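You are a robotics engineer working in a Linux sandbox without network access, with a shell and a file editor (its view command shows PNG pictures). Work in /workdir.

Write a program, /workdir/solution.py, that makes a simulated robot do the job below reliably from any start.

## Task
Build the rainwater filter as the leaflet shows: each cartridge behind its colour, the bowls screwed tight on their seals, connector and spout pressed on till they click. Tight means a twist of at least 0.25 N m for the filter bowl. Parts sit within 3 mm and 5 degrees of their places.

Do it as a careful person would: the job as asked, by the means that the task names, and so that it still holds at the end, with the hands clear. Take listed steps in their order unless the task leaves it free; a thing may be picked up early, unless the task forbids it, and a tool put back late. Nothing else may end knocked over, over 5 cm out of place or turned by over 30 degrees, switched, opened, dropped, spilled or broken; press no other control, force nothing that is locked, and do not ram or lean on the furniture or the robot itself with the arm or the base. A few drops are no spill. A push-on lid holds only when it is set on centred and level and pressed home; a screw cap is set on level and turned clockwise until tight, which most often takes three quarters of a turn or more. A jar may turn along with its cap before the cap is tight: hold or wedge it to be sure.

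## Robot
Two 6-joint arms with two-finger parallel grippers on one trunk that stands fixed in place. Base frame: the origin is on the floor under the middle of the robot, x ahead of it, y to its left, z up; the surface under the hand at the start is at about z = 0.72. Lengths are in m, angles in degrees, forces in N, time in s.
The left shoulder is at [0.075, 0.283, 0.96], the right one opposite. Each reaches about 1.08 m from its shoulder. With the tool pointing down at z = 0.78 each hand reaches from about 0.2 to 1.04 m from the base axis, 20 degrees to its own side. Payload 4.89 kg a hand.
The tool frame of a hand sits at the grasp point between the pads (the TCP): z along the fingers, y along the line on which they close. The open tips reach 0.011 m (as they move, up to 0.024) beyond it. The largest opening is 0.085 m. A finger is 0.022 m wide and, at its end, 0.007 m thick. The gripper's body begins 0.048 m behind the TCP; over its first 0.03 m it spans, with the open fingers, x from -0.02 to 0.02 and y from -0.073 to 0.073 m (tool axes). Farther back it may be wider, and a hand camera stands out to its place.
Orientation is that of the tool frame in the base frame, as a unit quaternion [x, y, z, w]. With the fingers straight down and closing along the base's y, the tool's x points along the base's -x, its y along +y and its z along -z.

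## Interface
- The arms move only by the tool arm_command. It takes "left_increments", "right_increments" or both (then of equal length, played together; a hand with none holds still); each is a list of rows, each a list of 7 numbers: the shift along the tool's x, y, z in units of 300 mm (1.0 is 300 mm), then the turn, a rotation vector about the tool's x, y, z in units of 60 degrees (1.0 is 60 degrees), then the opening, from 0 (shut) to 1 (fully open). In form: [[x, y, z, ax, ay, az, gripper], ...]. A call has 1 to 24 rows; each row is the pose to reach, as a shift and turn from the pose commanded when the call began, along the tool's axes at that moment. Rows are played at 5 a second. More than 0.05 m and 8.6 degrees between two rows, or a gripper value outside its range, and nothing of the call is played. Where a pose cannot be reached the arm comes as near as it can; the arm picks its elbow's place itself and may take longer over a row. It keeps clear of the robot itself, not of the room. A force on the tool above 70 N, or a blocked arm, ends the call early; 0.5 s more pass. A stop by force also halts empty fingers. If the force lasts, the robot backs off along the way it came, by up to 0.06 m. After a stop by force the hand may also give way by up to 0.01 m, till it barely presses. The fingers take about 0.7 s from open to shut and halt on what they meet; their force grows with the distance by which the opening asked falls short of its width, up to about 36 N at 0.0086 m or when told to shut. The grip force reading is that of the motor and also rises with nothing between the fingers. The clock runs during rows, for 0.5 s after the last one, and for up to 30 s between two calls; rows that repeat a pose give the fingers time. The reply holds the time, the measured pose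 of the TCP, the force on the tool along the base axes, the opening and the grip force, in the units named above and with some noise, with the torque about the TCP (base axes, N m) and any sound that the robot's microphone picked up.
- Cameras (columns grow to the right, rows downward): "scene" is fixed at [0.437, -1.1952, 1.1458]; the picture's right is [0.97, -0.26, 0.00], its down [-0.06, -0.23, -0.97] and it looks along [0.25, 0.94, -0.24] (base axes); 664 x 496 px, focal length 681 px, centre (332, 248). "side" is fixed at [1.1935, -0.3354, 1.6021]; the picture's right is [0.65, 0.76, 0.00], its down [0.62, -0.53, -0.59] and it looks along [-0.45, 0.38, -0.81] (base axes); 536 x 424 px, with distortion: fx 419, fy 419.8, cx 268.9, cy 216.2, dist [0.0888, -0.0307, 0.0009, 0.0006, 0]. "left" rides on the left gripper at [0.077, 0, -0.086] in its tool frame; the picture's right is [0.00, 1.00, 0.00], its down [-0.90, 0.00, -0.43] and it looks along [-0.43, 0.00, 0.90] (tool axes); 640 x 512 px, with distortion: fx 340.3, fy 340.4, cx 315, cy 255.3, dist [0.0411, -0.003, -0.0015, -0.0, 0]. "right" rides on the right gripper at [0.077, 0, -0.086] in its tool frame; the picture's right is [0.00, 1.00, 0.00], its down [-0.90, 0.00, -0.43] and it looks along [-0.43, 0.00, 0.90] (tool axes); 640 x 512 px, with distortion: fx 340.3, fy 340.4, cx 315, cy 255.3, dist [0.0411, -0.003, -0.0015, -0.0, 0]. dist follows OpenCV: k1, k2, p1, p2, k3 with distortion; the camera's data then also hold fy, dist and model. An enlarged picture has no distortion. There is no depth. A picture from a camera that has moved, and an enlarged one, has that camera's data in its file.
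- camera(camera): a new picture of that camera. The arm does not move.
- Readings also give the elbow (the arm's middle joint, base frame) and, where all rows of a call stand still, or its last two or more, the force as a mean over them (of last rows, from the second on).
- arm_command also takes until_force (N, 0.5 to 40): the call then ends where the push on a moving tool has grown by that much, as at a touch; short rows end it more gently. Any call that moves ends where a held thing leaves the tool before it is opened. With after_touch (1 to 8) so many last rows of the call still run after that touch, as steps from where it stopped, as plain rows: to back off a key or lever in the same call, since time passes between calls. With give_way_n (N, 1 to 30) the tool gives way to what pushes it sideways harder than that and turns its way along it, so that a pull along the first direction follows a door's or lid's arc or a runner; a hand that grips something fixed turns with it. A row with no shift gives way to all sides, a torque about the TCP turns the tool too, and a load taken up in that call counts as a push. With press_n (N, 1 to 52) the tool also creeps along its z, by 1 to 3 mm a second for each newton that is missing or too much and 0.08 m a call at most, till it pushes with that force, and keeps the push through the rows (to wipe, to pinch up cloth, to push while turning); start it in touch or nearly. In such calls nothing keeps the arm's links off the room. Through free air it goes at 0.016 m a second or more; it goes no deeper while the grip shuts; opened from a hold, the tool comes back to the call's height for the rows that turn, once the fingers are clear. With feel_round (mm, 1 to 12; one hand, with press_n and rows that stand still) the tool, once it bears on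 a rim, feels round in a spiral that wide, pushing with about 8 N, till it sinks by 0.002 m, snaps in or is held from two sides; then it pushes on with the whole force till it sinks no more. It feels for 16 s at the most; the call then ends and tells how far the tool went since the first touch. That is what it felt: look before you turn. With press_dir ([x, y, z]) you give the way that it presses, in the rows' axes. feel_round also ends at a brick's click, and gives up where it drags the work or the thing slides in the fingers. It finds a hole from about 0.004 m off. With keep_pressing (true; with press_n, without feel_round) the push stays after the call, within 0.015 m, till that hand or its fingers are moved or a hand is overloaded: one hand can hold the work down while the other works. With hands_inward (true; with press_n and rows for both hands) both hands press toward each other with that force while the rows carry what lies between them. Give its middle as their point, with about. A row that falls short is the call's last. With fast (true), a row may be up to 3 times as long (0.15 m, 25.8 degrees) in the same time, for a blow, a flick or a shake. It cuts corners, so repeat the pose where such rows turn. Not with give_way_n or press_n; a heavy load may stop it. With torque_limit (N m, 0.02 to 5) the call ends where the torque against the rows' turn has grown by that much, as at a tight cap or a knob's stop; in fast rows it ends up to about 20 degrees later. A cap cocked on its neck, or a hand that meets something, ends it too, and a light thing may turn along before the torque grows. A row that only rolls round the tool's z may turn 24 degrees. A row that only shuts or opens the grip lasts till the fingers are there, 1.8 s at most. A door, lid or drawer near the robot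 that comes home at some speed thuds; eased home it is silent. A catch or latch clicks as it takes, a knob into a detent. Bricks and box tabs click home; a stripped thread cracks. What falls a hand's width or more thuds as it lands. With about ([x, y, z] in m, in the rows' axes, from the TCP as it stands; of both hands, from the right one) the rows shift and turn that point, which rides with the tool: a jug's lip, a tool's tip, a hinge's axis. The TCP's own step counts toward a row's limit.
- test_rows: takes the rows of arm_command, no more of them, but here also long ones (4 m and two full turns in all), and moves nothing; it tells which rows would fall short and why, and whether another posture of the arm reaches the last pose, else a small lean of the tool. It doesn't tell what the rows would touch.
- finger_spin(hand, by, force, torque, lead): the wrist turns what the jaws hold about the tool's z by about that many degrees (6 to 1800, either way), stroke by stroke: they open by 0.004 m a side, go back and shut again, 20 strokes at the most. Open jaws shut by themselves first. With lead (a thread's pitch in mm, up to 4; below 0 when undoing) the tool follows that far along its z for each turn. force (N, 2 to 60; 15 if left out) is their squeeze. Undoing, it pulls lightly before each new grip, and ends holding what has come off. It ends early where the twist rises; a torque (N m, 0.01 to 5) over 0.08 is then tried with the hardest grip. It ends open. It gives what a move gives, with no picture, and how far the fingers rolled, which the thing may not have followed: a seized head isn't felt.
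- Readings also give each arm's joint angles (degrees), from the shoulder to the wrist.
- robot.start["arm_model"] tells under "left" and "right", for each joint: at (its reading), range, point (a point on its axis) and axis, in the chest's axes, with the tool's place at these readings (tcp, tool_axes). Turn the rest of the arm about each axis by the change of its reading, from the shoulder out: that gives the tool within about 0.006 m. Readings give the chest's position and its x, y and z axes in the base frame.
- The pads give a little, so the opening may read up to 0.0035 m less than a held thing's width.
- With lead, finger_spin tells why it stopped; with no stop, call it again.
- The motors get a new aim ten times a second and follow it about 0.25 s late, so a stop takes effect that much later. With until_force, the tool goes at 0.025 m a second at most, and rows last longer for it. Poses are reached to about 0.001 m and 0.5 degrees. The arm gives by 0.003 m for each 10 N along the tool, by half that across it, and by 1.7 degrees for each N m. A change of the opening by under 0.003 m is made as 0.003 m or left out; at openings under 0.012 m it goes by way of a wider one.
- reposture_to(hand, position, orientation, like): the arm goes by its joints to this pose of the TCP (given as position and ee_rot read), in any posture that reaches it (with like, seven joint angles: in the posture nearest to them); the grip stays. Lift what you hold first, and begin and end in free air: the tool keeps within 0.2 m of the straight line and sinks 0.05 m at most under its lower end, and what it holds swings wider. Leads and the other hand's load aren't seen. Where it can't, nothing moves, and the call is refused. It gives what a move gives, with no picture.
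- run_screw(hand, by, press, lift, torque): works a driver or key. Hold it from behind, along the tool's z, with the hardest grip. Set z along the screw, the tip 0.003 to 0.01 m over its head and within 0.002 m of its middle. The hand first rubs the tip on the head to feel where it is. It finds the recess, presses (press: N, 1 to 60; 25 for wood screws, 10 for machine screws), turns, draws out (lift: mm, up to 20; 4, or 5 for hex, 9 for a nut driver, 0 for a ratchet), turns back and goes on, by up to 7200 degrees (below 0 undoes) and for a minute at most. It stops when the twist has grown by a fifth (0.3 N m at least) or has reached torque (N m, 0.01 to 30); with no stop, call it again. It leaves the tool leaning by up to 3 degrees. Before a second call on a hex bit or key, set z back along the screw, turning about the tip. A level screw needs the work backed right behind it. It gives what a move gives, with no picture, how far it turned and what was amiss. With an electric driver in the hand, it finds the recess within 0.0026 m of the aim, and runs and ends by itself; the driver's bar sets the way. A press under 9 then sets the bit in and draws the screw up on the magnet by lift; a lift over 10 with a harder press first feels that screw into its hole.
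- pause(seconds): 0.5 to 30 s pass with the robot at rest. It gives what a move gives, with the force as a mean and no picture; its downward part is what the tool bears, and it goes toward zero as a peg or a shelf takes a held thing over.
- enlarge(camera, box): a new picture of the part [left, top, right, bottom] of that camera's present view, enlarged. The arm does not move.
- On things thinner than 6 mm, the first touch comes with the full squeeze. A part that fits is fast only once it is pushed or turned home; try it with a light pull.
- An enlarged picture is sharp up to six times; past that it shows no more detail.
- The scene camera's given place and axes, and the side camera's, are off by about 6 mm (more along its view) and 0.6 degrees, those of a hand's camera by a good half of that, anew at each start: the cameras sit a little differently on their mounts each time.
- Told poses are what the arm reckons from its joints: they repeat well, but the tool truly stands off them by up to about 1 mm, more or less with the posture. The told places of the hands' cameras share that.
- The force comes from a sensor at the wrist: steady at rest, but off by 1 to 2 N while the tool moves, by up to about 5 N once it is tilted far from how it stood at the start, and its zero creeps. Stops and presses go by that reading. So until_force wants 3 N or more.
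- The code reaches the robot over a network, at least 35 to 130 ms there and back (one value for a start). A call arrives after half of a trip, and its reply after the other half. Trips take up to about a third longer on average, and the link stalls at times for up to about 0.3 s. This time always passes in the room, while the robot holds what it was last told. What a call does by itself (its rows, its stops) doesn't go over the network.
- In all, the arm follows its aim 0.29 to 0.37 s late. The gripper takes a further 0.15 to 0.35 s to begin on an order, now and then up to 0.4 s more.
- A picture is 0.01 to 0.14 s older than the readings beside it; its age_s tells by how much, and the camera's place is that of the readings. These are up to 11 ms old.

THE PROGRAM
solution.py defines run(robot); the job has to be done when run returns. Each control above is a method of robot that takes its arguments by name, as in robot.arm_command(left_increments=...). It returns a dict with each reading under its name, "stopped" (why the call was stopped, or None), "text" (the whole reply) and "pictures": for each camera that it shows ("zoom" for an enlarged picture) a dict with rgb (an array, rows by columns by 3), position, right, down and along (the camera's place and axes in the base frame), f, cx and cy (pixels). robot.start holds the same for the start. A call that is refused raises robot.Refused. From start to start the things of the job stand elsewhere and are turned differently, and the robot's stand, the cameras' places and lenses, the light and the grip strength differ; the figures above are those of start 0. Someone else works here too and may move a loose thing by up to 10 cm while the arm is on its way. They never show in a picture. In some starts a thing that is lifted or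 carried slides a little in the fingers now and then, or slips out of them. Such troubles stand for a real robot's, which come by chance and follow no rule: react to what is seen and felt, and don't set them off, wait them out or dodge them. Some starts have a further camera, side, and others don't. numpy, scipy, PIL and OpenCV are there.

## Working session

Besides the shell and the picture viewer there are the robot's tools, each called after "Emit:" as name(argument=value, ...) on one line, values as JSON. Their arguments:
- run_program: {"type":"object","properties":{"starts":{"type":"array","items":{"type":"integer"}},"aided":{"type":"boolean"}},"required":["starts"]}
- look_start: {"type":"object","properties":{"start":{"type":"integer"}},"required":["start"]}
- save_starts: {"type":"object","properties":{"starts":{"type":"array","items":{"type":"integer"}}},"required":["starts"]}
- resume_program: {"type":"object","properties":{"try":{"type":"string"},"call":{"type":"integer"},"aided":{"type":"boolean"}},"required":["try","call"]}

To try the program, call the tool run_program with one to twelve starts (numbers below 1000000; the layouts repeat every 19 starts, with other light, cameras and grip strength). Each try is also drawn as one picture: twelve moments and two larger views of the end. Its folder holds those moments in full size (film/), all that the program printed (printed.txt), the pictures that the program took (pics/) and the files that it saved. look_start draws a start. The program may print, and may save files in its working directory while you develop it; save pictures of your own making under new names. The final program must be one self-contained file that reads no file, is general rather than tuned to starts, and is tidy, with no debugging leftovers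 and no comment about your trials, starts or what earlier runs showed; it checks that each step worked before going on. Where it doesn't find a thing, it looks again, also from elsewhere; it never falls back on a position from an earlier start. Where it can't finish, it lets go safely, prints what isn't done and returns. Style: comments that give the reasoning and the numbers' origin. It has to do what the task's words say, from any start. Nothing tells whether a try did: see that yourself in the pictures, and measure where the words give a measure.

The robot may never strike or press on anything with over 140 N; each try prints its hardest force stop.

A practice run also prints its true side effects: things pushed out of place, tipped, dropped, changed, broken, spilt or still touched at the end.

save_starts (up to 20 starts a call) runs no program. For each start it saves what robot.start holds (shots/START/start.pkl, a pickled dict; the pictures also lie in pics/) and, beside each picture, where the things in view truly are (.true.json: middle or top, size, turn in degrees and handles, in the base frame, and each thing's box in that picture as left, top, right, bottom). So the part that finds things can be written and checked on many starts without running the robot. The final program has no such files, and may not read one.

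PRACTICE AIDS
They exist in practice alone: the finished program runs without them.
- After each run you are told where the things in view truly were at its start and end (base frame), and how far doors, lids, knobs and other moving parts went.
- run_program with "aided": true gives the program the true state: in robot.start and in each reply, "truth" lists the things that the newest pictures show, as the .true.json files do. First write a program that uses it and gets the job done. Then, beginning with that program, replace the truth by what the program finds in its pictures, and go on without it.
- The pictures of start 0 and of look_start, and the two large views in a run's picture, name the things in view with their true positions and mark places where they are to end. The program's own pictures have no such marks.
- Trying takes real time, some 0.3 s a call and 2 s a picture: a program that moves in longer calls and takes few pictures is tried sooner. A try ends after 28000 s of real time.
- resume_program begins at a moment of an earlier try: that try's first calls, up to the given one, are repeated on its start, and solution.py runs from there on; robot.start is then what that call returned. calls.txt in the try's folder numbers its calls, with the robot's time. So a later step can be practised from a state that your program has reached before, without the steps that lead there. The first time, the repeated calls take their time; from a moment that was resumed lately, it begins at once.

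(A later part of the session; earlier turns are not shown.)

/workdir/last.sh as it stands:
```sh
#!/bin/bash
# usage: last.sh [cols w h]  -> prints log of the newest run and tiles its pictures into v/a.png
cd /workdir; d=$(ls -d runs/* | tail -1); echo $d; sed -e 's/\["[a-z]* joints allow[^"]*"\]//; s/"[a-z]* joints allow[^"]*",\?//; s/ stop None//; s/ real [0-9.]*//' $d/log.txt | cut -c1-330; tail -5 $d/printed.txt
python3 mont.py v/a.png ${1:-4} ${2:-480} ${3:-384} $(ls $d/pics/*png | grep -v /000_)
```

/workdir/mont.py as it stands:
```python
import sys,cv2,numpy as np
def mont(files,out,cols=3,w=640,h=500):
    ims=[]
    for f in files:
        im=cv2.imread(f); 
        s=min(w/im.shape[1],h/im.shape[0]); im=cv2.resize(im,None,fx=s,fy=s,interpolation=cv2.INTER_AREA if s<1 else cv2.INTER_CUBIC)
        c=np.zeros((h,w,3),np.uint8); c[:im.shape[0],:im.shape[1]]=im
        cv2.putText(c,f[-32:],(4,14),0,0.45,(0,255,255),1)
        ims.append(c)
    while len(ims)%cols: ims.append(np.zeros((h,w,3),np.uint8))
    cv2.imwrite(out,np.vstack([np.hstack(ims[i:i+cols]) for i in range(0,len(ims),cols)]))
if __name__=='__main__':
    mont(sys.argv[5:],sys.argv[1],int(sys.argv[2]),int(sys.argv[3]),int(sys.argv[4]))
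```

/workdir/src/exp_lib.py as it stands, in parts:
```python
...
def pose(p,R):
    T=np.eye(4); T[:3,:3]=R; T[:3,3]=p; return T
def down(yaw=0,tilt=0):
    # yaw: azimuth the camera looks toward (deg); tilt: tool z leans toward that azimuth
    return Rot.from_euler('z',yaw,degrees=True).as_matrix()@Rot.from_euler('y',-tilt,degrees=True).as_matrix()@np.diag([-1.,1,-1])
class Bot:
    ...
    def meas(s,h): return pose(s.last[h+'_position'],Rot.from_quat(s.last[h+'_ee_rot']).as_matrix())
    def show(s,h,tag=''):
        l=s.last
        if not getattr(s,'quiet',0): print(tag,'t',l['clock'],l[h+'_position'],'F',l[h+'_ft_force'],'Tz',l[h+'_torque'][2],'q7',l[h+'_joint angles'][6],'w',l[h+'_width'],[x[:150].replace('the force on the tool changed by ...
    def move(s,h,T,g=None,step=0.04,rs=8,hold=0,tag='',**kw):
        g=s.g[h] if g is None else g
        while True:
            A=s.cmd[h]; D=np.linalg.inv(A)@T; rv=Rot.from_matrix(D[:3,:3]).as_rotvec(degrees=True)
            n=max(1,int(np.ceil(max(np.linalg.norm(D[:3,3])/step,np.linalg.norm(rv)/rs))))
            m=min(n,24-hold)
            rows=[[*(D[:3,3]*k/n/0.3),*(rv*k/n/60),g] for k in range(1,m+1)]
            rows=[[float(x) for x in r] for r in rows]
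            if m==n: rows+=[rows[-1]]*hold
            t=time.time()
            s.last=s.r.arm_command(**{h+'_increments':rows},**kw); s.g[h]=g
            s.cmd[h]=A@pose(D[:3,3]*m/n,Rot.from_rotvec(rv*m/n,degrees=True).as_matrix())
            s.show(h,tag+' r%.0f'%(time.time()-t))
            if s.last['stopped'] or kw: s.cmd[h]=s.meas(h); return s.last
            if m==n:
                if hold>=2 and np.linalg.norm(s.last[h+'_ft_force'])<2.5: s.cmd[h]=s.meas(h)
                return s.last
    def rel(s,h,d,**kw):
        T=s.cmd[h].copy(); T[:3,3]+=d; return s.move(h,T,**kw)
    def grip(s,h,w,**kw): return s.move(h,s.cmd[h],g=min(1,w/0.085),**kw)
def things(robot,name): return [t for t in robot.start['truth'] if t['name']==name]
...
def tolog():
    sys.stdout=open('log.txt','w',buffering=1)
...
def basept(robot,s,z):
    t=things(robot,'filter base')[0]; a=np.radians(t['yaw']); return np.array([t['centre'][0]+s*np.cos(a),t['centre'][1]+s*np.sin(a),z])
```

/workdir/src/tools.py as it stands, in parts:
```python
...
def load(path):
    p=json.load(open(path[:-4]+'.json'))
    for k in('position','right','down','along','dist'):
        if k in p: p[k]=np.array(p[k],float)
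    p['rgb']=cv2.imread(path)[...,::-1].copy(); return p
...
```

View /workdir/v/a.png

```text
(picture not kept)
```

```bash
cd /workdir; python3 - <<'E'
s=open('src/exp_lib.py').read()
s=s.replace("""        print(tag,'t',l['clock'],'p',l[h+'_position'],'F',l[h+'_ft_force'],'T',l[h+'_torque'],'w',l[h+'_width'],'g',l[h+'_gripper_force'],'stop',l['stopped'],[x for x in l['text'].split('\\n') if not x.startswith(('left_','right_','chest','clock'))])""",
"""        if not getattr(s,'quiet',0): print(tag,'t',l['clock'],l[h+'_position'],'F',l[h+'_ft_force'],'Tz',l[h+'_torque'][2],'q7',l[h+'_joint angles'][6],'w',l[h+'_width'],[x[:150].replace('the force on the tool changed by as much as was asked; the commanded pose now lies on the row','TOUCH') for x in l['text'].split('\\n') if not x.startswith(('left','right','chest','clock'))])""")
s=s.replace("if m==n: return s.last","if m==n:\n                if hold>=2 and np.linalg.norm(s.last[h+'_ft_force'])<2.5: s.cmd[h]=s.meas(h)\n                return s.last")
s=s.replace("tag+' real %.1f'","tag+' r%.0f'")
open('src/exp_lib.py','w').write(s)
E
cat > solution.py <<'E'
import sys,os; sys.path.insert(0,'/workdir/src')
from exp_lib import *
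def rz(a): return pose([0,0,0],Rot.from_euler('z',a,degrees=True).as_matrix())
def run(robot):
    tolog()
    b=Bot(robot); h='right'
    S=things(robot,'bowl seal')
    def tr(n,cam=None):
        r=robot.camera(camera=cam or h); print('   ',[(t['centre'],t['yaw'],t['tilt']) for t in r['truth'] if n in t['name'] or t['name']=='filter base'][:2])
    b.quiet=1
    c=np.array(S[0]['centre']); R=down(7); off=-R[:,1]*0.0265
    b.move(h,pose(np.array([c[0],c[1],0.85])+off,R),g=0.016/0.085)
    b.move(h,pose(np.array([c[0],c[1],0.758])+off,R),hold=1,step=0.02)
    b.grip(h,0.0,hold=1); b.rel(h,[0,0,0.09],step=0.03)
    R=down(4); off=-R[:,1]*0.0265
    b.move(h,pose(basept(robot,0.09,0.84)+off,R)); b.rel(h,[0,0,-0.046],hold=1,step=0.02)
    b.grip(h,0.012,hold=1); b.rel(h,[0,0,0.15])
    # connector, 1.5 mm off
    c=np.array(things(robot,'hose connector')[0]['centre']); R=down(4)
    b.move(h,pose([c[0],c[1],0.95],R),g=0.6); b.move(h,pose([c[0],c[1],0.767],R),hold=1); b.quiet=0; b.grip(h,0,hold=1); b.rel(h,[0,0,0.2])
    b.move(h,pose(basept(robot,-0.158,0.95)+[0.0015,0,0],R)); b.rel(h,[0,0,-0.125],hold=2); tr('connector')
    b.rel(h,[0,0,-0.03],step=0.002,until_force=4); tr('connector')
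    for f in (5,10,15,20,26):
        b.move(h,b.cmd[h],hold=7,press_n=f)
    tr('connector'); b.rel(h,[0,0,0.004],step=0.001,until_force=6,tag='pull')
    b.grip(h,0.05,hold=1); b.rel(h,[0,0,0.15],hold=2); tr('connector')
    # spout from above
    st=np.array(things(robot,'spout stand')[0]['centre']); R=down(-93)
    b.quiet=1
    b.move(h,pose([st[0],st[1],0.97],R),g=0.4); b.move(h,pose([st[0],st[1],0.83],R),hold=2); tr('spout'); b.quiet=0; b.grip(h,0,hold=1); b.rel(h,[0,0,0.12],step=0.02); tr('swivel')
    b.move(h,pose([0.68,-0.1,0.95],down(0))); R=down(94)
    b.move(h,pose(basept(robot,0.158,0.95)+[0.001,0,0],R)); b.rel(h,[0,0,-0.07],hold=2); tr('swivel')
    b.rel(h,[0,0,-0.03],step=0.002,until_force=4); tr('swivel')
    for f in (5,10,15,20,26):
        b.move(h,b.cmd[h],hold=7,press_n=f)
    tr('swivel'); b.move(h,b.cmd[h]@rz(20),rs=2,torque_limit=0.2,tag='swivel'); tr('swivel')
    b.grip(h,0.04,hold=1); b.rel(h,[0,0,0.15],hold=2); tr('swivel')
    b.quiet=1; b.move(h,pose([0.6,-0.3,1.0],down(0)))
    h='left'
    c=np.array(things(robot,'filter bowl')[0]['centre']); R=down(80)
    b.move(h,pose([c[0],c[1],0.97],R),g=0.08/0.085)
    b.move(h,pose([c[0],c[1],0.838],R)); b.grip(h,0,hold=1); b.rel(h,[0,0,0.19]); R=down(4)
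    b.move(h,pose(basept(robot,0.09,1.02),R),hold=2);  b.move(h,pose(basept(robot,0.09,0.9),R),hold=2)
    b.quiet=0
    b.rel(h,[0,0,-0.03],step=0.003,until_force=4)
    z0=b.meas(h)[2,3]; turned=0
    b.grip(h,0.068,hold=1); b.move(h,pose(basept(robot,0.09,0.9),R),hold=2)
    for i in range(5):
        q=b.last[h+'_joint angles'][6]
        # left wrist: joint 7 falls as the tool rolls clockwise
        b.move(h,b.cmd[h]@rz(-(165-q)/2),rs=24); b.move(h,b.cmd[h]@rz(-(165-q)/2),rs=24)
        T=b.cmd[h].copy(); T[:3,3]=basept(robot,0.09,z0-turned/360*0.003); b.move(h,T,hold=2)
        b.grip(h,0,hold=1); q=b.last[h+'_joint angles'][6]
        A=330 if turned<900 else 160; rs=24 if turned<900 else 4
        n=min(24,int(np.ceil(A/rs))); A=min(A,n*rs)
        rows=[[0,0,0.003*A*k/n/360/0.3,0,0,A*k/n/60,0] for k in range(1,n+1)]
        t=time.time(); b.last=robot.arm_command(left_increments=rows,torque_limit=0.2); b.show(h,'stroke r%.0f'%(time.time()-t)); b.cmd[h]=b.meas(h)
        turned+=q-b.last[h+'_joint angles'][6]; print('turned',turned)
        if b.last['stopped']: break
        b.grip(h,0.068,hold=1)
    for i in range(7):
        b.last=robot.arm_command(left_increments=[[0,0,0,0,0,1/60,0],[0,0,0,0,0,2/60,0],[0,0,0,0,0,2/60,0]]); b.show(h,'2deg')
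        if abs(b.last['left_torque'][2])>0.6: break
    tr('filter bowl'); b.cmd[h]=b.meas(h); b.grip(h,0.07,hold=1); b.rel(h,[0,0,0.1],hold=2); tr('filter bowl')
E
```

```text
(no output)
```

Emit:
run_program(starts=[5], aided=true)

```text
start 5: the program ran to its end; ended at 164 s after 92 calls; force stops 0; side effects: none; picture: runs/010_start5/film.png
truly, at the start (base frame, m): filter base middle [0.695, 0.013, 0.754], turned 94.0 degrees; bowl seal middle [0.542, -0.261, 0.735], turned -83.0 degrees; white cartridge middle [0.783, 0.259, 0.77], turned 88.0 degrees; bowl seal middle [0.627, -0.25, 0.735], turned -83.0 degrees; blue cartridge middle [0.565, 0.186, 0.77], turned -54.0 degrees; bowl seal middle [0.711, -0.239, 0.735], turned -83.0 degrees; black cartridge middle [0.68, 0.278, 0.77], turned -68.0 degrees; filter bowl middle [0.585, 0.372, 0.78], turned -127.0 degrees; filter bowl middle [0.7, 0.371, 0.78], turned -119.0 degrees; filter bowl middle [0.859, 0.409, 0.78], turned -85.0 degrees; hose connector middle [0.779, -0.365, 0.748], turned 111.0 degrees; swivel spout middle [0.808, -0.149, 0.798], turned -93.0 degrees; seal rest middle [0.627, -0.25, 0.726], turned 7.0 degrees; spout stand middle [0.81, -0.124, 0.735], turned -93.0 degrees
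truly, at the end (base frame, m): filter base middle [0.695, 0.013, 0.754], turned 94.0 degrees; bowl seal middle [0.689, 0.104, 0.752], turned -79.0 degrees; white cartridge middle [0.783, 0.259, 0.77], turned 88.0 degrees; bowl seal middle [0.627, -0.25, 0.735], turned -83.0 degrees; blue cartridge middle [0.565, 0.186, 0.77], turned -54.0 degrees; bowl seal middle [0.711, -0.239, 0.735], turned -83.0 degrees; black cartridge middle [0.68, 0.278, 0.77], turned -68.0 degrees; filter bowl middle [0.689, 0.103, 0.815], turned 148.0 degrees; filter bowl middle [0.7, 0.371, 0.78], turned -119.0 degrees; filter bowl middle [0.859, 0.409, 0.78], turned -85.0 degrees; hose connector middle [0.708, -0.143, 0.791], turned 108.0 degrees; swivel spout middle [0.683, 0.193, 0.822], turned 93.0 degrees; seal rest middle [0.627, -0.25, 0.726], turned 7.0 degrees; filter leaflet middle [0.997, 0.021, 0.853], turned -90.0 degrees; spout stand middle [0.809, -0.124, 0.735], turned -93.0 degrees
```

```bash
cd /workdir; ./last.sh 5 320 256
```

```text
runs/010_start5
 r3 t 20.7 [0.7787, -0.3652, 0.7668] F [0.3, 0.2, 0.5] Tz 0.01 q7 -10.4 w 0.0255 []
 r5 t 22.7 [0.7785, -0.3653, 0.9672] F [0.4, 0.2, -0.7] Tz -0.01 q7 -10.4 w 0.0255 []
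 r6 t 24.6 [0.7073, -0.1444, 0.9506] F [0.1, -0.1, -0.6] Tz 0.01 q7 8.1 w 0.0255 []
 r5 t 26.5 [0.7082, -0.1445, 0.8249] F [0.5, 0.3, 0.2] Tz 0.01 q7 8.1 w 0.0255 []
    [([0.695, 0.013, 0.754], 94.0, 0), ([0.709, -0.145, 0.806], 111.0, 0)]
 r4 t 28.3 [0.7081, -0.1446, 0.8198] F [0.7, 0.1, 1.0] Tz 0.01 q7 8.1 w 0.0255 ["stopped in row 6 (right hand): TOUCH's line, as far along as t"]
    [([0.695, 0.013, 0.754], 94.0, 0), ([0.709, -0.145, 0.801], 111.0, 0)]
 r6 t 30.7 [0.7081, -0.1446, 0.8198] F [0.4, -0.4, 3.1] Tz 0.01 q7 8.1 w 0.0255 []
 r6 t 33.0 [0.7082, -0.1446, 0.8198] F [-1.1, -0.8, 9.4] Tz 0.03 q7 8.0 w 0.0255 []
 r6 t 35.3 [0.7086, -0.1446, 0.8196] F [-0.4, -1.6, 15.1] Tz 0.03 q7 8.0 w 0.0255 []
 r7 t 37.6 [0.7096, -0.1446, 0.819] F [2.0, -0.5, 18.4] Tz 0.01 q7 8.0 w 0.0255 []
 r6 t 39.9 [0.7081, -0.1432, 0.8092] F [-2.0, 4.0, 12.0] Tz 0.01 q7 8.0 w 0.0255 []
    [([0.695, 0.013, 0.754], 94.0, 0), ([0.709, -0.143, 0.791], 108.0, 9)]
pull r4 t 41.5 [0.708, -0.1432, 0.8091] F [0.5, 4.8, 3.1] Tz 0.02 q7 8.0 w 0.0255 []
 r4 t 43.6 [0.708, -0.1431, 0.8091] F [0.4, 0.0, 0.4] Tz 0.01 q7 8.0 w 0.0504 []
 r2 t 45.5 [0.7083, -0.1432, 0.9576] F [0.1, 0.5, -0.1] Tz -0.01 q7 8.2 w 0.0504 []
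    [([0.695, 0.013, 0.754], 94.0, 0), ([0.709, -0.143, 0.791], 108.0, 9)]
    [([0.695, 0.013, 0.754], 94.0, 0), ([0.808, -0.149, 0.798], -93.0, 0)]
 r3 t 52.6 [0.8101, -0.1243, 0.8293] F [0.5, 0.1, 0.6] Tz 0.0 q7 104.9 w 0.0081 []
 r4 t 54.7 [0.8091, -0.1239, 0.9492] F [0.4, -0.4, -0.9] Tz -0.02 q7 104.9 w 0.0081 []
    [([0.695, 0.013, 0.754], 94.0, 0), ([0.807, -0.149, 0.919], -93.0, 0)]
 r6 t 57.9 [0.6791, -0.0995, 0.9498] F [0.5, 0.4, 0.1] Tz -0.01 q7 16.3 w 0.0081 []
 r6 t 61.0 [0.6841, 0.1712, 0.9487] F [0.8, 0.3, -0.5] Tz -0.01 q7 -59.2 w 0.0081 []
 r4 t 62.5 [0.6846, 0.1712, 0.8791] F [0.0, -0.3, 0.2] Tz 0.0 q7 -59.3 w 0.0081 []
    [([0.695, 0.013, 0.754], 94.0, 0), ([0.683, 0.195, 0.848], 94.0, 0)]
 r4 t 64.8 [0.6841, 0.1707, 0.868] F [-0.3, 0.2, -0.4] Tz 0.0 q7 -59.3 w 0.0081 ["stopped in row 8 (right hand): TOUCH's line, as far along as t"]
    [([0.695, 0.013, 0.754], 94.0, 0), ([0.683, 0.194, 0.837], 93.0, 1)]
 r6 t 67.2 [0.6845, 0.1704, 0.8582] F [-1.5, -0.5, 0.3] Tz 0.0 q7 -59.4 w 0.0081 []
 r6 t 69.5 [0.6843, 0.1706, 0.8534] F [-2.9, -3.5, 9.6] Tz 0.01 q7 -59.3 w 0.0081 []
 r5 t 71.8 [0.6843, 0.1706, 0.8532] F [-3.6, -3.9, 15.3] Tz 0.01 q7 -59.3 w 0.0081 []
 r5 t 74.1 [0.6844, 0.1704, 0.8529] F [-3.6, -3.1, 18.4] Tz 0.0 q7 -59.4 w 0.0081 []
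 r6 t 76.4 [0.6841, 0.1707, 0.8494] F [-7.6, -5.2, 23.5] Tz 0.01 q7 -59.4 w 0.0081 ['heard: snap']
    [([0.695, 0.013, 0.754], 94.0, 0), ([0.683, 0.194, 0.821], 93.0, 1)]
swivel r5 t 78.6 [0.6839, 0.1703, 0.8485] F [-2.2, -3.0, 0.7] Tz 0.04 q7 -48.6 w 0.0081 ['stopped in row 8 (right hand): the torque grew by the amount asked; the commanded pose is now the measured one']
    [([0.695, 0.013, 0.754], 94.0, 0), ([0.683, 0.193, 0.822], 93.0, 0)]
 r2 t 80.1 [0.685, 0.1711, 0.8483] F [0.2, 0.6, 0.0] Tz 0.01 q7 -48.5 w 0.0395 []
 r3 t 82.0 [0.6852, 0.1713, 0.9979] F [0.2, 0.3, 0.4] Tz -0.01 q7 -48.5 w 0.0395 []
    [([0.695, 0.013, 0.754], 94.0, 0), ([0.683, 0.193, 0.822], 93.0, 0)]
 r5 t 100.9 [0.6889, 0.1031, 0.8822] F [0.0, 0.6, 0.7] Tz 0.02 q7 20.2 w 0.0577 ["stopped in row 8 (left hand): TOUCH's line, as far along as th"]
 r2 t 102.4 [0.6889, 0.1031, 0.8822] F [0.1, 0.1, 0.4] Tz 0.03 q7 20.2 w 0.0681 []
 r1 t 103.7 [0.6885, 0.1024, 0.9003] F [0.3, 0.0, -0.8] Tz 0.01 q7 19.7 w 0.0681 []
 r2 t 105.2 [0.6886, 0.1023, 0.9002] F [0.3, 0.0, -0.6] Tz 0.01 q7 92.6 w 0.0681 []
 r3 t 106.7 [0.6886, 0.1024, 0.9001] F [0.3, -0.3, -0.2] Tz 0.01 q7 165.1 w 0.0681 []
 r2 t 108.0 [0.6884, 0.1024, 0.8822] F [-0.1, 0.6, 0.5] Tz 0.01 q7 165.0 w 0.0681 []
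 r4 t 110.4 [0.6888, 0.103, 0.8826] F [0.0, 0.3, 0.3] Tz -0.01 q7 165.0 w 0.0577 []
stroke r9 t 113.9 [0.6885, 0.103, 0.8798] F [0.7, 0.5, 2.3] Tz 0.07 q7 -164.9 w 0.0577 []
turned 329.9
 r3 t 115.4 [0.6885, 0.1031, 0.8798] F [0.1, 0.6, -0.3] Tz 0.03 q7 -164.9 w 0.0676 []
 r2 t 117.5 [0.6884, 0.1025, 0.8794] F [-0.3, 0.5, 0.0] Tz 0.02 q7 0.2 w 0.0681 []
 r3 t 119.6 [0.6888, 0.1024, 0.8795] F [0.2, 0.6, 0.0] Tz 0.01 q7 165.1 w 0.0681 []
 r1 t 121.0 [0.6887, 0.1023, 0.8795] F [0.2, 0.7, 0.2] Tz 0.02 q7 164.9 w 0.0681 []
 r5 t 123.1 [0.6891, 0.1028, 0.8798] F [0.4, 0.2, 2.9] Tz 0.01 q7 164.9 w 0.0577 []
stroke r9 t 126.6 [0.689, 0.1032, 0.877] F [1.0, 2.9, 2.3] Tz 0.06 q7 -165.1 w 0.0577 []
turned 659.9
 r2 t 128.1 [0.6889, 0.1021, 0.876] F [0.1, 0.5, 0.6] Tz 0.04 q7 -165.1 w 0.0681 []
 r3 t 130.2 [0.6889, 0.1021, 0.8763] F [0.1, 0.1, 0.1] Tz 0.03 q7 0.2 w 0.0681 []
 r2 t 132.3 [0.6891, 0.1025, 0.8762] F [0.4, 0.4, -0.1] Tz 0.03 q7 165.2 w 0.0681 []
 r1 t 133.7 [0.6891, 0.1024, 0.8762] F [0.2, 0.4, -0.4] Tz 0.01 q7 165.0 w 0.0681 []
 r4 t 135.8 [0.6891, 0.1029, 0.8765] F [3.6, 2.1, -0.1] Tz -0.01 q7 165.1 w 0.058 []
stroke r12 t 139.3 [0.6891, 0.1029, 0.8736] F [0.1, 5.6, 3.4] Tz 0.07 q7 -165.0 w 0.058 []
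turned 990.0
 r4 t 141.2 [0.6891, 0.103, 0.8737] F [-0.3, 0.0, 0.1] Tz 0.03 q7 -165.3 w 0.0684 []
 r2 t 143.3 [0.6883, 0.1021, 0.8731] F [0.1, 0.1, 0.1] Tz 0.03 q7 0.4 w 0.0684 []
 r3 t 145.4 [0.6884, 0.1021, 0.873] F [0.3, 0.6, 0.2] Tz 0.03 q7 165.5 w 0.0684 []
 r1 t 146.8 [0.6884, 0.1021, 0.873] F [0.0, 0.9, 0.1] Tz 0.01 q7 165.3 w 0.0684 []
 r5 t 148.9 [0.6888, 0.1029, 0.8743] F [2.6, 3.0, 1.9] Tz -0.02 q7 165.4 w 0.0577 []
stroke r17 t 154.5 [0.6882, 0.1025, 0.8737] F [1.2, 0.2, 0.0] Tz -0.22 q7 71.4 w 0.0577 ['stopped in row 24 (left hand): the torque grew by the amount asked; the commanded pose is now the measured one']
turned 1084.0
2deg t 155.8 [0.6882, 0.1025, 0.8736] F [0.7, 0.0, 1.2] Tz 0.32 q7 70.5 w 0.0577 []
2deg t 157.2 [0.6882, 0.1026, 0.8736] F [-0.5, 0.8, 0.2] Tz 0.43 q7 68.7 w 0.0572 []
2deg t 158.5 [0.6883, 0.1027, 0.8737] F [0.1, -0.2, -0.3] Tz 0.44 q7 66.7 w 0.0572 []
2deg t 159.8 [0.6883, 0.1027, 0.8737] F [0.3, -0.8, 0.7] Tz 0.59 q7 65.1 w 0.0572 []
2deg t 161.1 [0.6883, 0.1028, 0.8737] F [1.0, -0.3, 0.7] Tz 0.87 q7 63.3 w 0.0572 []
    [([0.695, 0.013, 0.754], 94.0, 0), ([0.689, 0.103, 0.815], 148.0, 0)]
 r2 t 162.4 [0.6883, 0.1028, 0.8737] F [0.0, 0.0, 0.5] Tz 0.03 q7 61.9 w 0.0705 []
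 r2 t 164.2 [0.6881, 0.1028, 0.9739] F [0.2, 0.3, 0.4] Tz 0.01 q7 61.9 w 0.0705 []
    [([0.695, 0.013, 0.754], 94.0, 0), ([0.689, 0.103, 0.815], 148.0, 0)]
```

View /workdir/v/a.png

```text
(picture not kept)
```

```bash
cd /workdir; cat > src/a_head.py <<'E'
"""Builds the rainwater filter in the leaflet's order: seals, cartridges, bowls, hose connector, spout.

Lengths are in m, angles in degrees, forces in N. A pose is a 4 x 4 matrix in the robot's base frame.
A part's own frame has its origin in the middle of its underside and z along its axis; the spout's
arch points along its x, and so does the filter base from its inlet to its outlet.
"""
import itertools

import cv2
import numpy as np
from scipy.optimize import least_squares
from scipy.spatial.transform import Rotation

MM = 0.001
EX, EY, EZ = np.eye(3)
HANDS = ("left", "right")


class Trouble(Exception):
    """A step went wrong in a way that looking again and a new attempt may mend."""


# ---------------------------------------------------------------------------------------------
# Poses
# ---------------------------------------------------------------------------------------------

def pose(position=(0, 0, 0), rotation=np.eye(3)):
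    """One pose, or a stack of them if position or rotation is a stack."""
    position, rotation = np.asarray(position, float), np.asarray(rotation, float)
    T = np.zeros(np.broadcast_shapes(position.shape[:-1], rotation.shape[:-2]) + (4, 4))
    T[..., :3, :3], T[..., :3, 3], T[..., 3, 3] = rotation, position, 1
    return T


def spin(axis, degrees):
    vectors = np.asarray(degrees, float)[..., None] * axis
    matrices = Rotation.from_rotvec(vectors.reshape(-1, 3), degrees=True).as_matrix()
    return matrices.reshape(vectors.shape + (3,))


def turn(axis, degrees):
    return pose(rotation=spin(axis, degrees))


def nudge(six):
    """The pose for a shift (m) and a rotation vector (rad)."""
    return pose(six[:3], cv2.Rodrigues(np.array(six[3:], float))[0])


def inverse(T):
    back = np.swapaxes(T[..., :3, :3], -1, -2)
    return pose(-(back @ T[..., :3, 3:])[..., 0], back)


def carry(T, points):
    return points @ np.swapaxes(T[..., :3, :3], -1, -2) + T[..., None, :3, 3]


def shifted(T, vector):
    return pose(T[..., :3, 3] + vector, T[..., :3, :3])


def unit(v):
    return v / np.maximum(np.linalg.norm(v, axis=-1, keepdims=True), 1e-12)


def heading(v):
    return np.degrees(np.arctan2(v[..., 1], v[..., 0]))


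def wrap(degrees):
    return (degrees + 180) % 360 - 180


def tilt_of(T):
    return np.degrees(np.arccos(np.clip(T[..., 2, 2], -1, 1)))


def gap(A, B):
    """Distance and angle between two poses."""
    cosine = (np.einsum("...ij,...ij", A[..., :3, :3], B[..., :3, :3]) - 1) / 2
    return np.linalg.norm(A[..., :3, 3] - B[..., :3, 3], axis=-1), np.degrees(np.arccos(np.clip(cosine, -1, 1)))


def blend(A, B, shares):
    """Poses on the straight way from A to B."""
    step = inverse(A) @ B
    vector = Rotation.from_matrix(step[:3, :3]).as_rotvec()
    shares = np.asarray(shares, float)[:, None]
    return A @ pose(shares * step[:3, 3], Rotation.from_rotvec(shares * vector).as_matrix())


def pointing(azimuth, lean):
    """Tool axes with the fingers leaning from straight down toward the azimuth, the camera trailing."""
    return spin(EZ, azimuth) @ spin(EY, -np.asarray(lean, float)) @ np.diag([-1.0, 1.0, -1.0])


def circle(count):
    angles = (np.arange(count) + 0.5) * 2 * np.pi / count
    return np.stack([np.cos(angles), np.sin(angles), np.zeros(count)], axis=1)


def grid(*axes):
    return np.array(list(itertools.product(*axes)), float)
E
cat > src/b_arm.py <<'E'


# ---------------------------------------------------------------------------------------------
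# An arm's reach
# ---------------------------------------------------------------------------------------------

class Linkage:
    """Closed-form kinematics of one arm, elbow up, with its measures taken from robot.start["arm_model"].

    Its six angles are: the heading of the arm's plane, the upper arm from the vertical, the elbow's
    bend, the pitch of the last but one axis, the tool's lean out of the plane, and the tool's roll.
    """

    # The joints' ranges less a margin. A straight elbow cannot yield, and with the tool square to the
    # arm's plane the wrist spins wildly, so both are kept well away.
    LOW = np.array([-160, -60, 14, -60, -66, -171])
    HIGH = np.array([160, 105, 150, 110, 66, 171])

    def __init__(self, model, chest):
        points = np.array(model["point"]) + chest
        across = np.array(model["axis"][1])
        in_plane = lambda v: np.linalg.norm(v - (v @ across) * across)
        self.foot = points[0]
        self.upper, self.fore = in_plane(points[3] - points[1]), in_plane(points[4] - points[3])
        self.offset = (points[5] - self.foot) @ across
        self.upper_offset = (points[1] - self.foot) @ across
        tcp, tool_z, fifth = np.array(model["tcp"]) + chest, np.array(model["tool_axes"][2]), unit(np.array(model["axis"][5]))
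        self.wrist, self.tool = abs((tcp - points[5]) @ fifth), (tcp - points[5]) @ tool_z

    @staticmethod
    def _plane(angle):
        zero = np.zeros_like(angle)
        return np.stack([np.cos(angle), np.sin(angle), zero], -1), np.stack([-np.sin(angle), np.cos(angle), zero], -1)

    def angles(self, T):
        """Angles for tool poses; out of reach the elbow's bend comes out as 0."""
        x, z = T[..., :3, 0], T[..., :3, 2]
        centre = T[..., :3, 3] - self.tool * z - self.foot
        distance = np.hypot(centre[..., 0], centre[..., 1])
        plane = np.radians(heading(centre)) - np.arcsin(np.clip(self.offset / distance, -1, 1))
        out, across = self._plane(plane)
        fifth = unit(np.cross(z, across))
        joint = centre - self.wrist * fifth
        ahead, up = (joint * out).sum(-1), joint[..., 2]
        cosine = (ahead ** 2 + up ** 2 - self.upper ** 2 - self.fore ** 2) / (2 * self.upper * self.fore)
        bend = np.arccos(np.clip(cosine, -1, 1))
        shoulder = np.arctan2(ahead, up) - np.arctan2(self.fore * np.sin(bend), self.upper + self.fore * np.cos(bend))
        pitch = np.arctan2(fifth[..., 2], (fifth * out).sum(-1))
        lean = np.arcsin(np.clip((z * across).sum(-1), -1, 1))
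        roll = np.arctan2((np.cross(-fifth, x) * z).sum(-1), (-fifth * x).sum(-1))
        return np.degrees(np.stack([plane, shoulder, bend, pitch, lean, roll], -1))

    def joints(self, q):
        """Shoulder, elbow, the wrist's three joints and the tool pose for angles."""
        plane, shoulder, bend, pitch = (np.radians(q[..., i])[..., None] for i in range(4))
        out, across = self._plane(plane[..., 0])
        elbow = self.foot + self.upper * (np.sin(shoulder) * out + np.cos(shoulder) * EZ)
        first = elbow + self.fore * (np.sin(shoulder + bend) * out + np.cos(shoulder + bend) * EZ)
        second = first + self.offset * across
        centre = second + self.wrist * (np.cos(pitch) * out + np.sin(pitch) * EZ)
        axes = spin(EZ, q[..., 0]) @ spin(EY, -q[..., 3]) @ spin(EX, q[..., 4]) @ pointing(0, 0) @ spin(EZ, q[..., 5])
        places = np.stack([np.broadcast_to(self.foot, elbow.shape), elbow, first, second, centre], -2)
        return places, pose(centre + self.tool * axes[..., 2], axes)

    def slack(self, T):
        """Degrees left to the nearest limit; negative for a pose out of reach."""
        q = self.angles(T)
        return np.minimum(q - self.LOW, self.HIGH - q).min(-1)
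E
cat > t1.py <<'E'
import pickle
exec(open('src/a_head.py').read()); exec(open('src/b_arm.py').read())
for s in (0,2,18):
    st=pickle.load(open(f'shots/{s}/start.pkl','rb'))
    for h in HANDS:
        L=Linkage(st['arm_model'][h],st['chest position']); T=pose(st[h+'_position'],Rotation.from_quat(st[h+'_ee_rot']).as_matrix())
        q=L.angles(T); print(h,np.round([L.upper,L.fore,L.offset,L.wrist,L.tool],4),q.round(1),st[h+'_joint angles'],gap(L.joints(q)[1],T))
T=pose(np.random.rand(1000,3)*[.2,.2,.2]+[.5,-.3,.8],Rotation.from_rotvec(np.random.randn(1000,3)*.4).as_matrix()@pointing(0,0)); print(np.max(gap(L.joints(L.angles(T))[1],T),1))
E
python3 t1.py
```

```text
left [ 0.425  0.392 -0.134  0.1    0.242] [ 6.000e+00  4.700e+00  1.034e+02 -1.000e-01  1.000e-01  6.100e+00] [-6.0, 4.7, 0.0, 103.4, 108.0, 90.1, -6.0] (np.float64(1.1102230246251565e-16), np.float64(0.0))
right [0.425  0.392  0.134  0.1    0.2421] [18.3  9.7 90.5 -0.1  0.  18.3] [18.3, 9.8, 0.0, 90.5, 100.2, 90.0, 18.3] (np.float64(2.220446049250313e-16), np.float64(0.0))
left [ 0.425  0.392 -0.134  0.1    0.242] [72.7  9.6 98.2  0.   0.  72.7] [-72.7, 9.7, 0.0, 98.1, 107.8, 90.0, -72.7] (np.float64(2.220446049250313e-16), np.float64(0.0))
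right [0.425  0.3919 0.134  0.1    0.242 ] [36.4 16.8 81.9  0.1  0.1 36.4] [36.4, 16.8, 0.0, 81.8, 98.6, 89.9, 36.4] (np.float64(4.85722573273506e-17), np.float64(0.0))
left [ 0.4249  0.392  -0.134   0.1     0.2421] [ 6.1 22.  87.3  0.   0.   6.1] [-6.1, 22.0, 0.0, 87.3, 109.3, 90.0, -6.1] (np.float64(1.6653345369377348e-16), np.float64(1.2074182697257333e-06))
right [0.425  0.392  0.134  0.1001 0.242 ] [ 5.1 21.3 79.8  0.   0.   5.1] [5.1, 21.4, 0.0, 79.7, 101.1, 90.0, 5.1] (np.float64(2.498001805406602e-16), np.float64(0.0))
[8.38945836e-02 2.41483654e-06]
```

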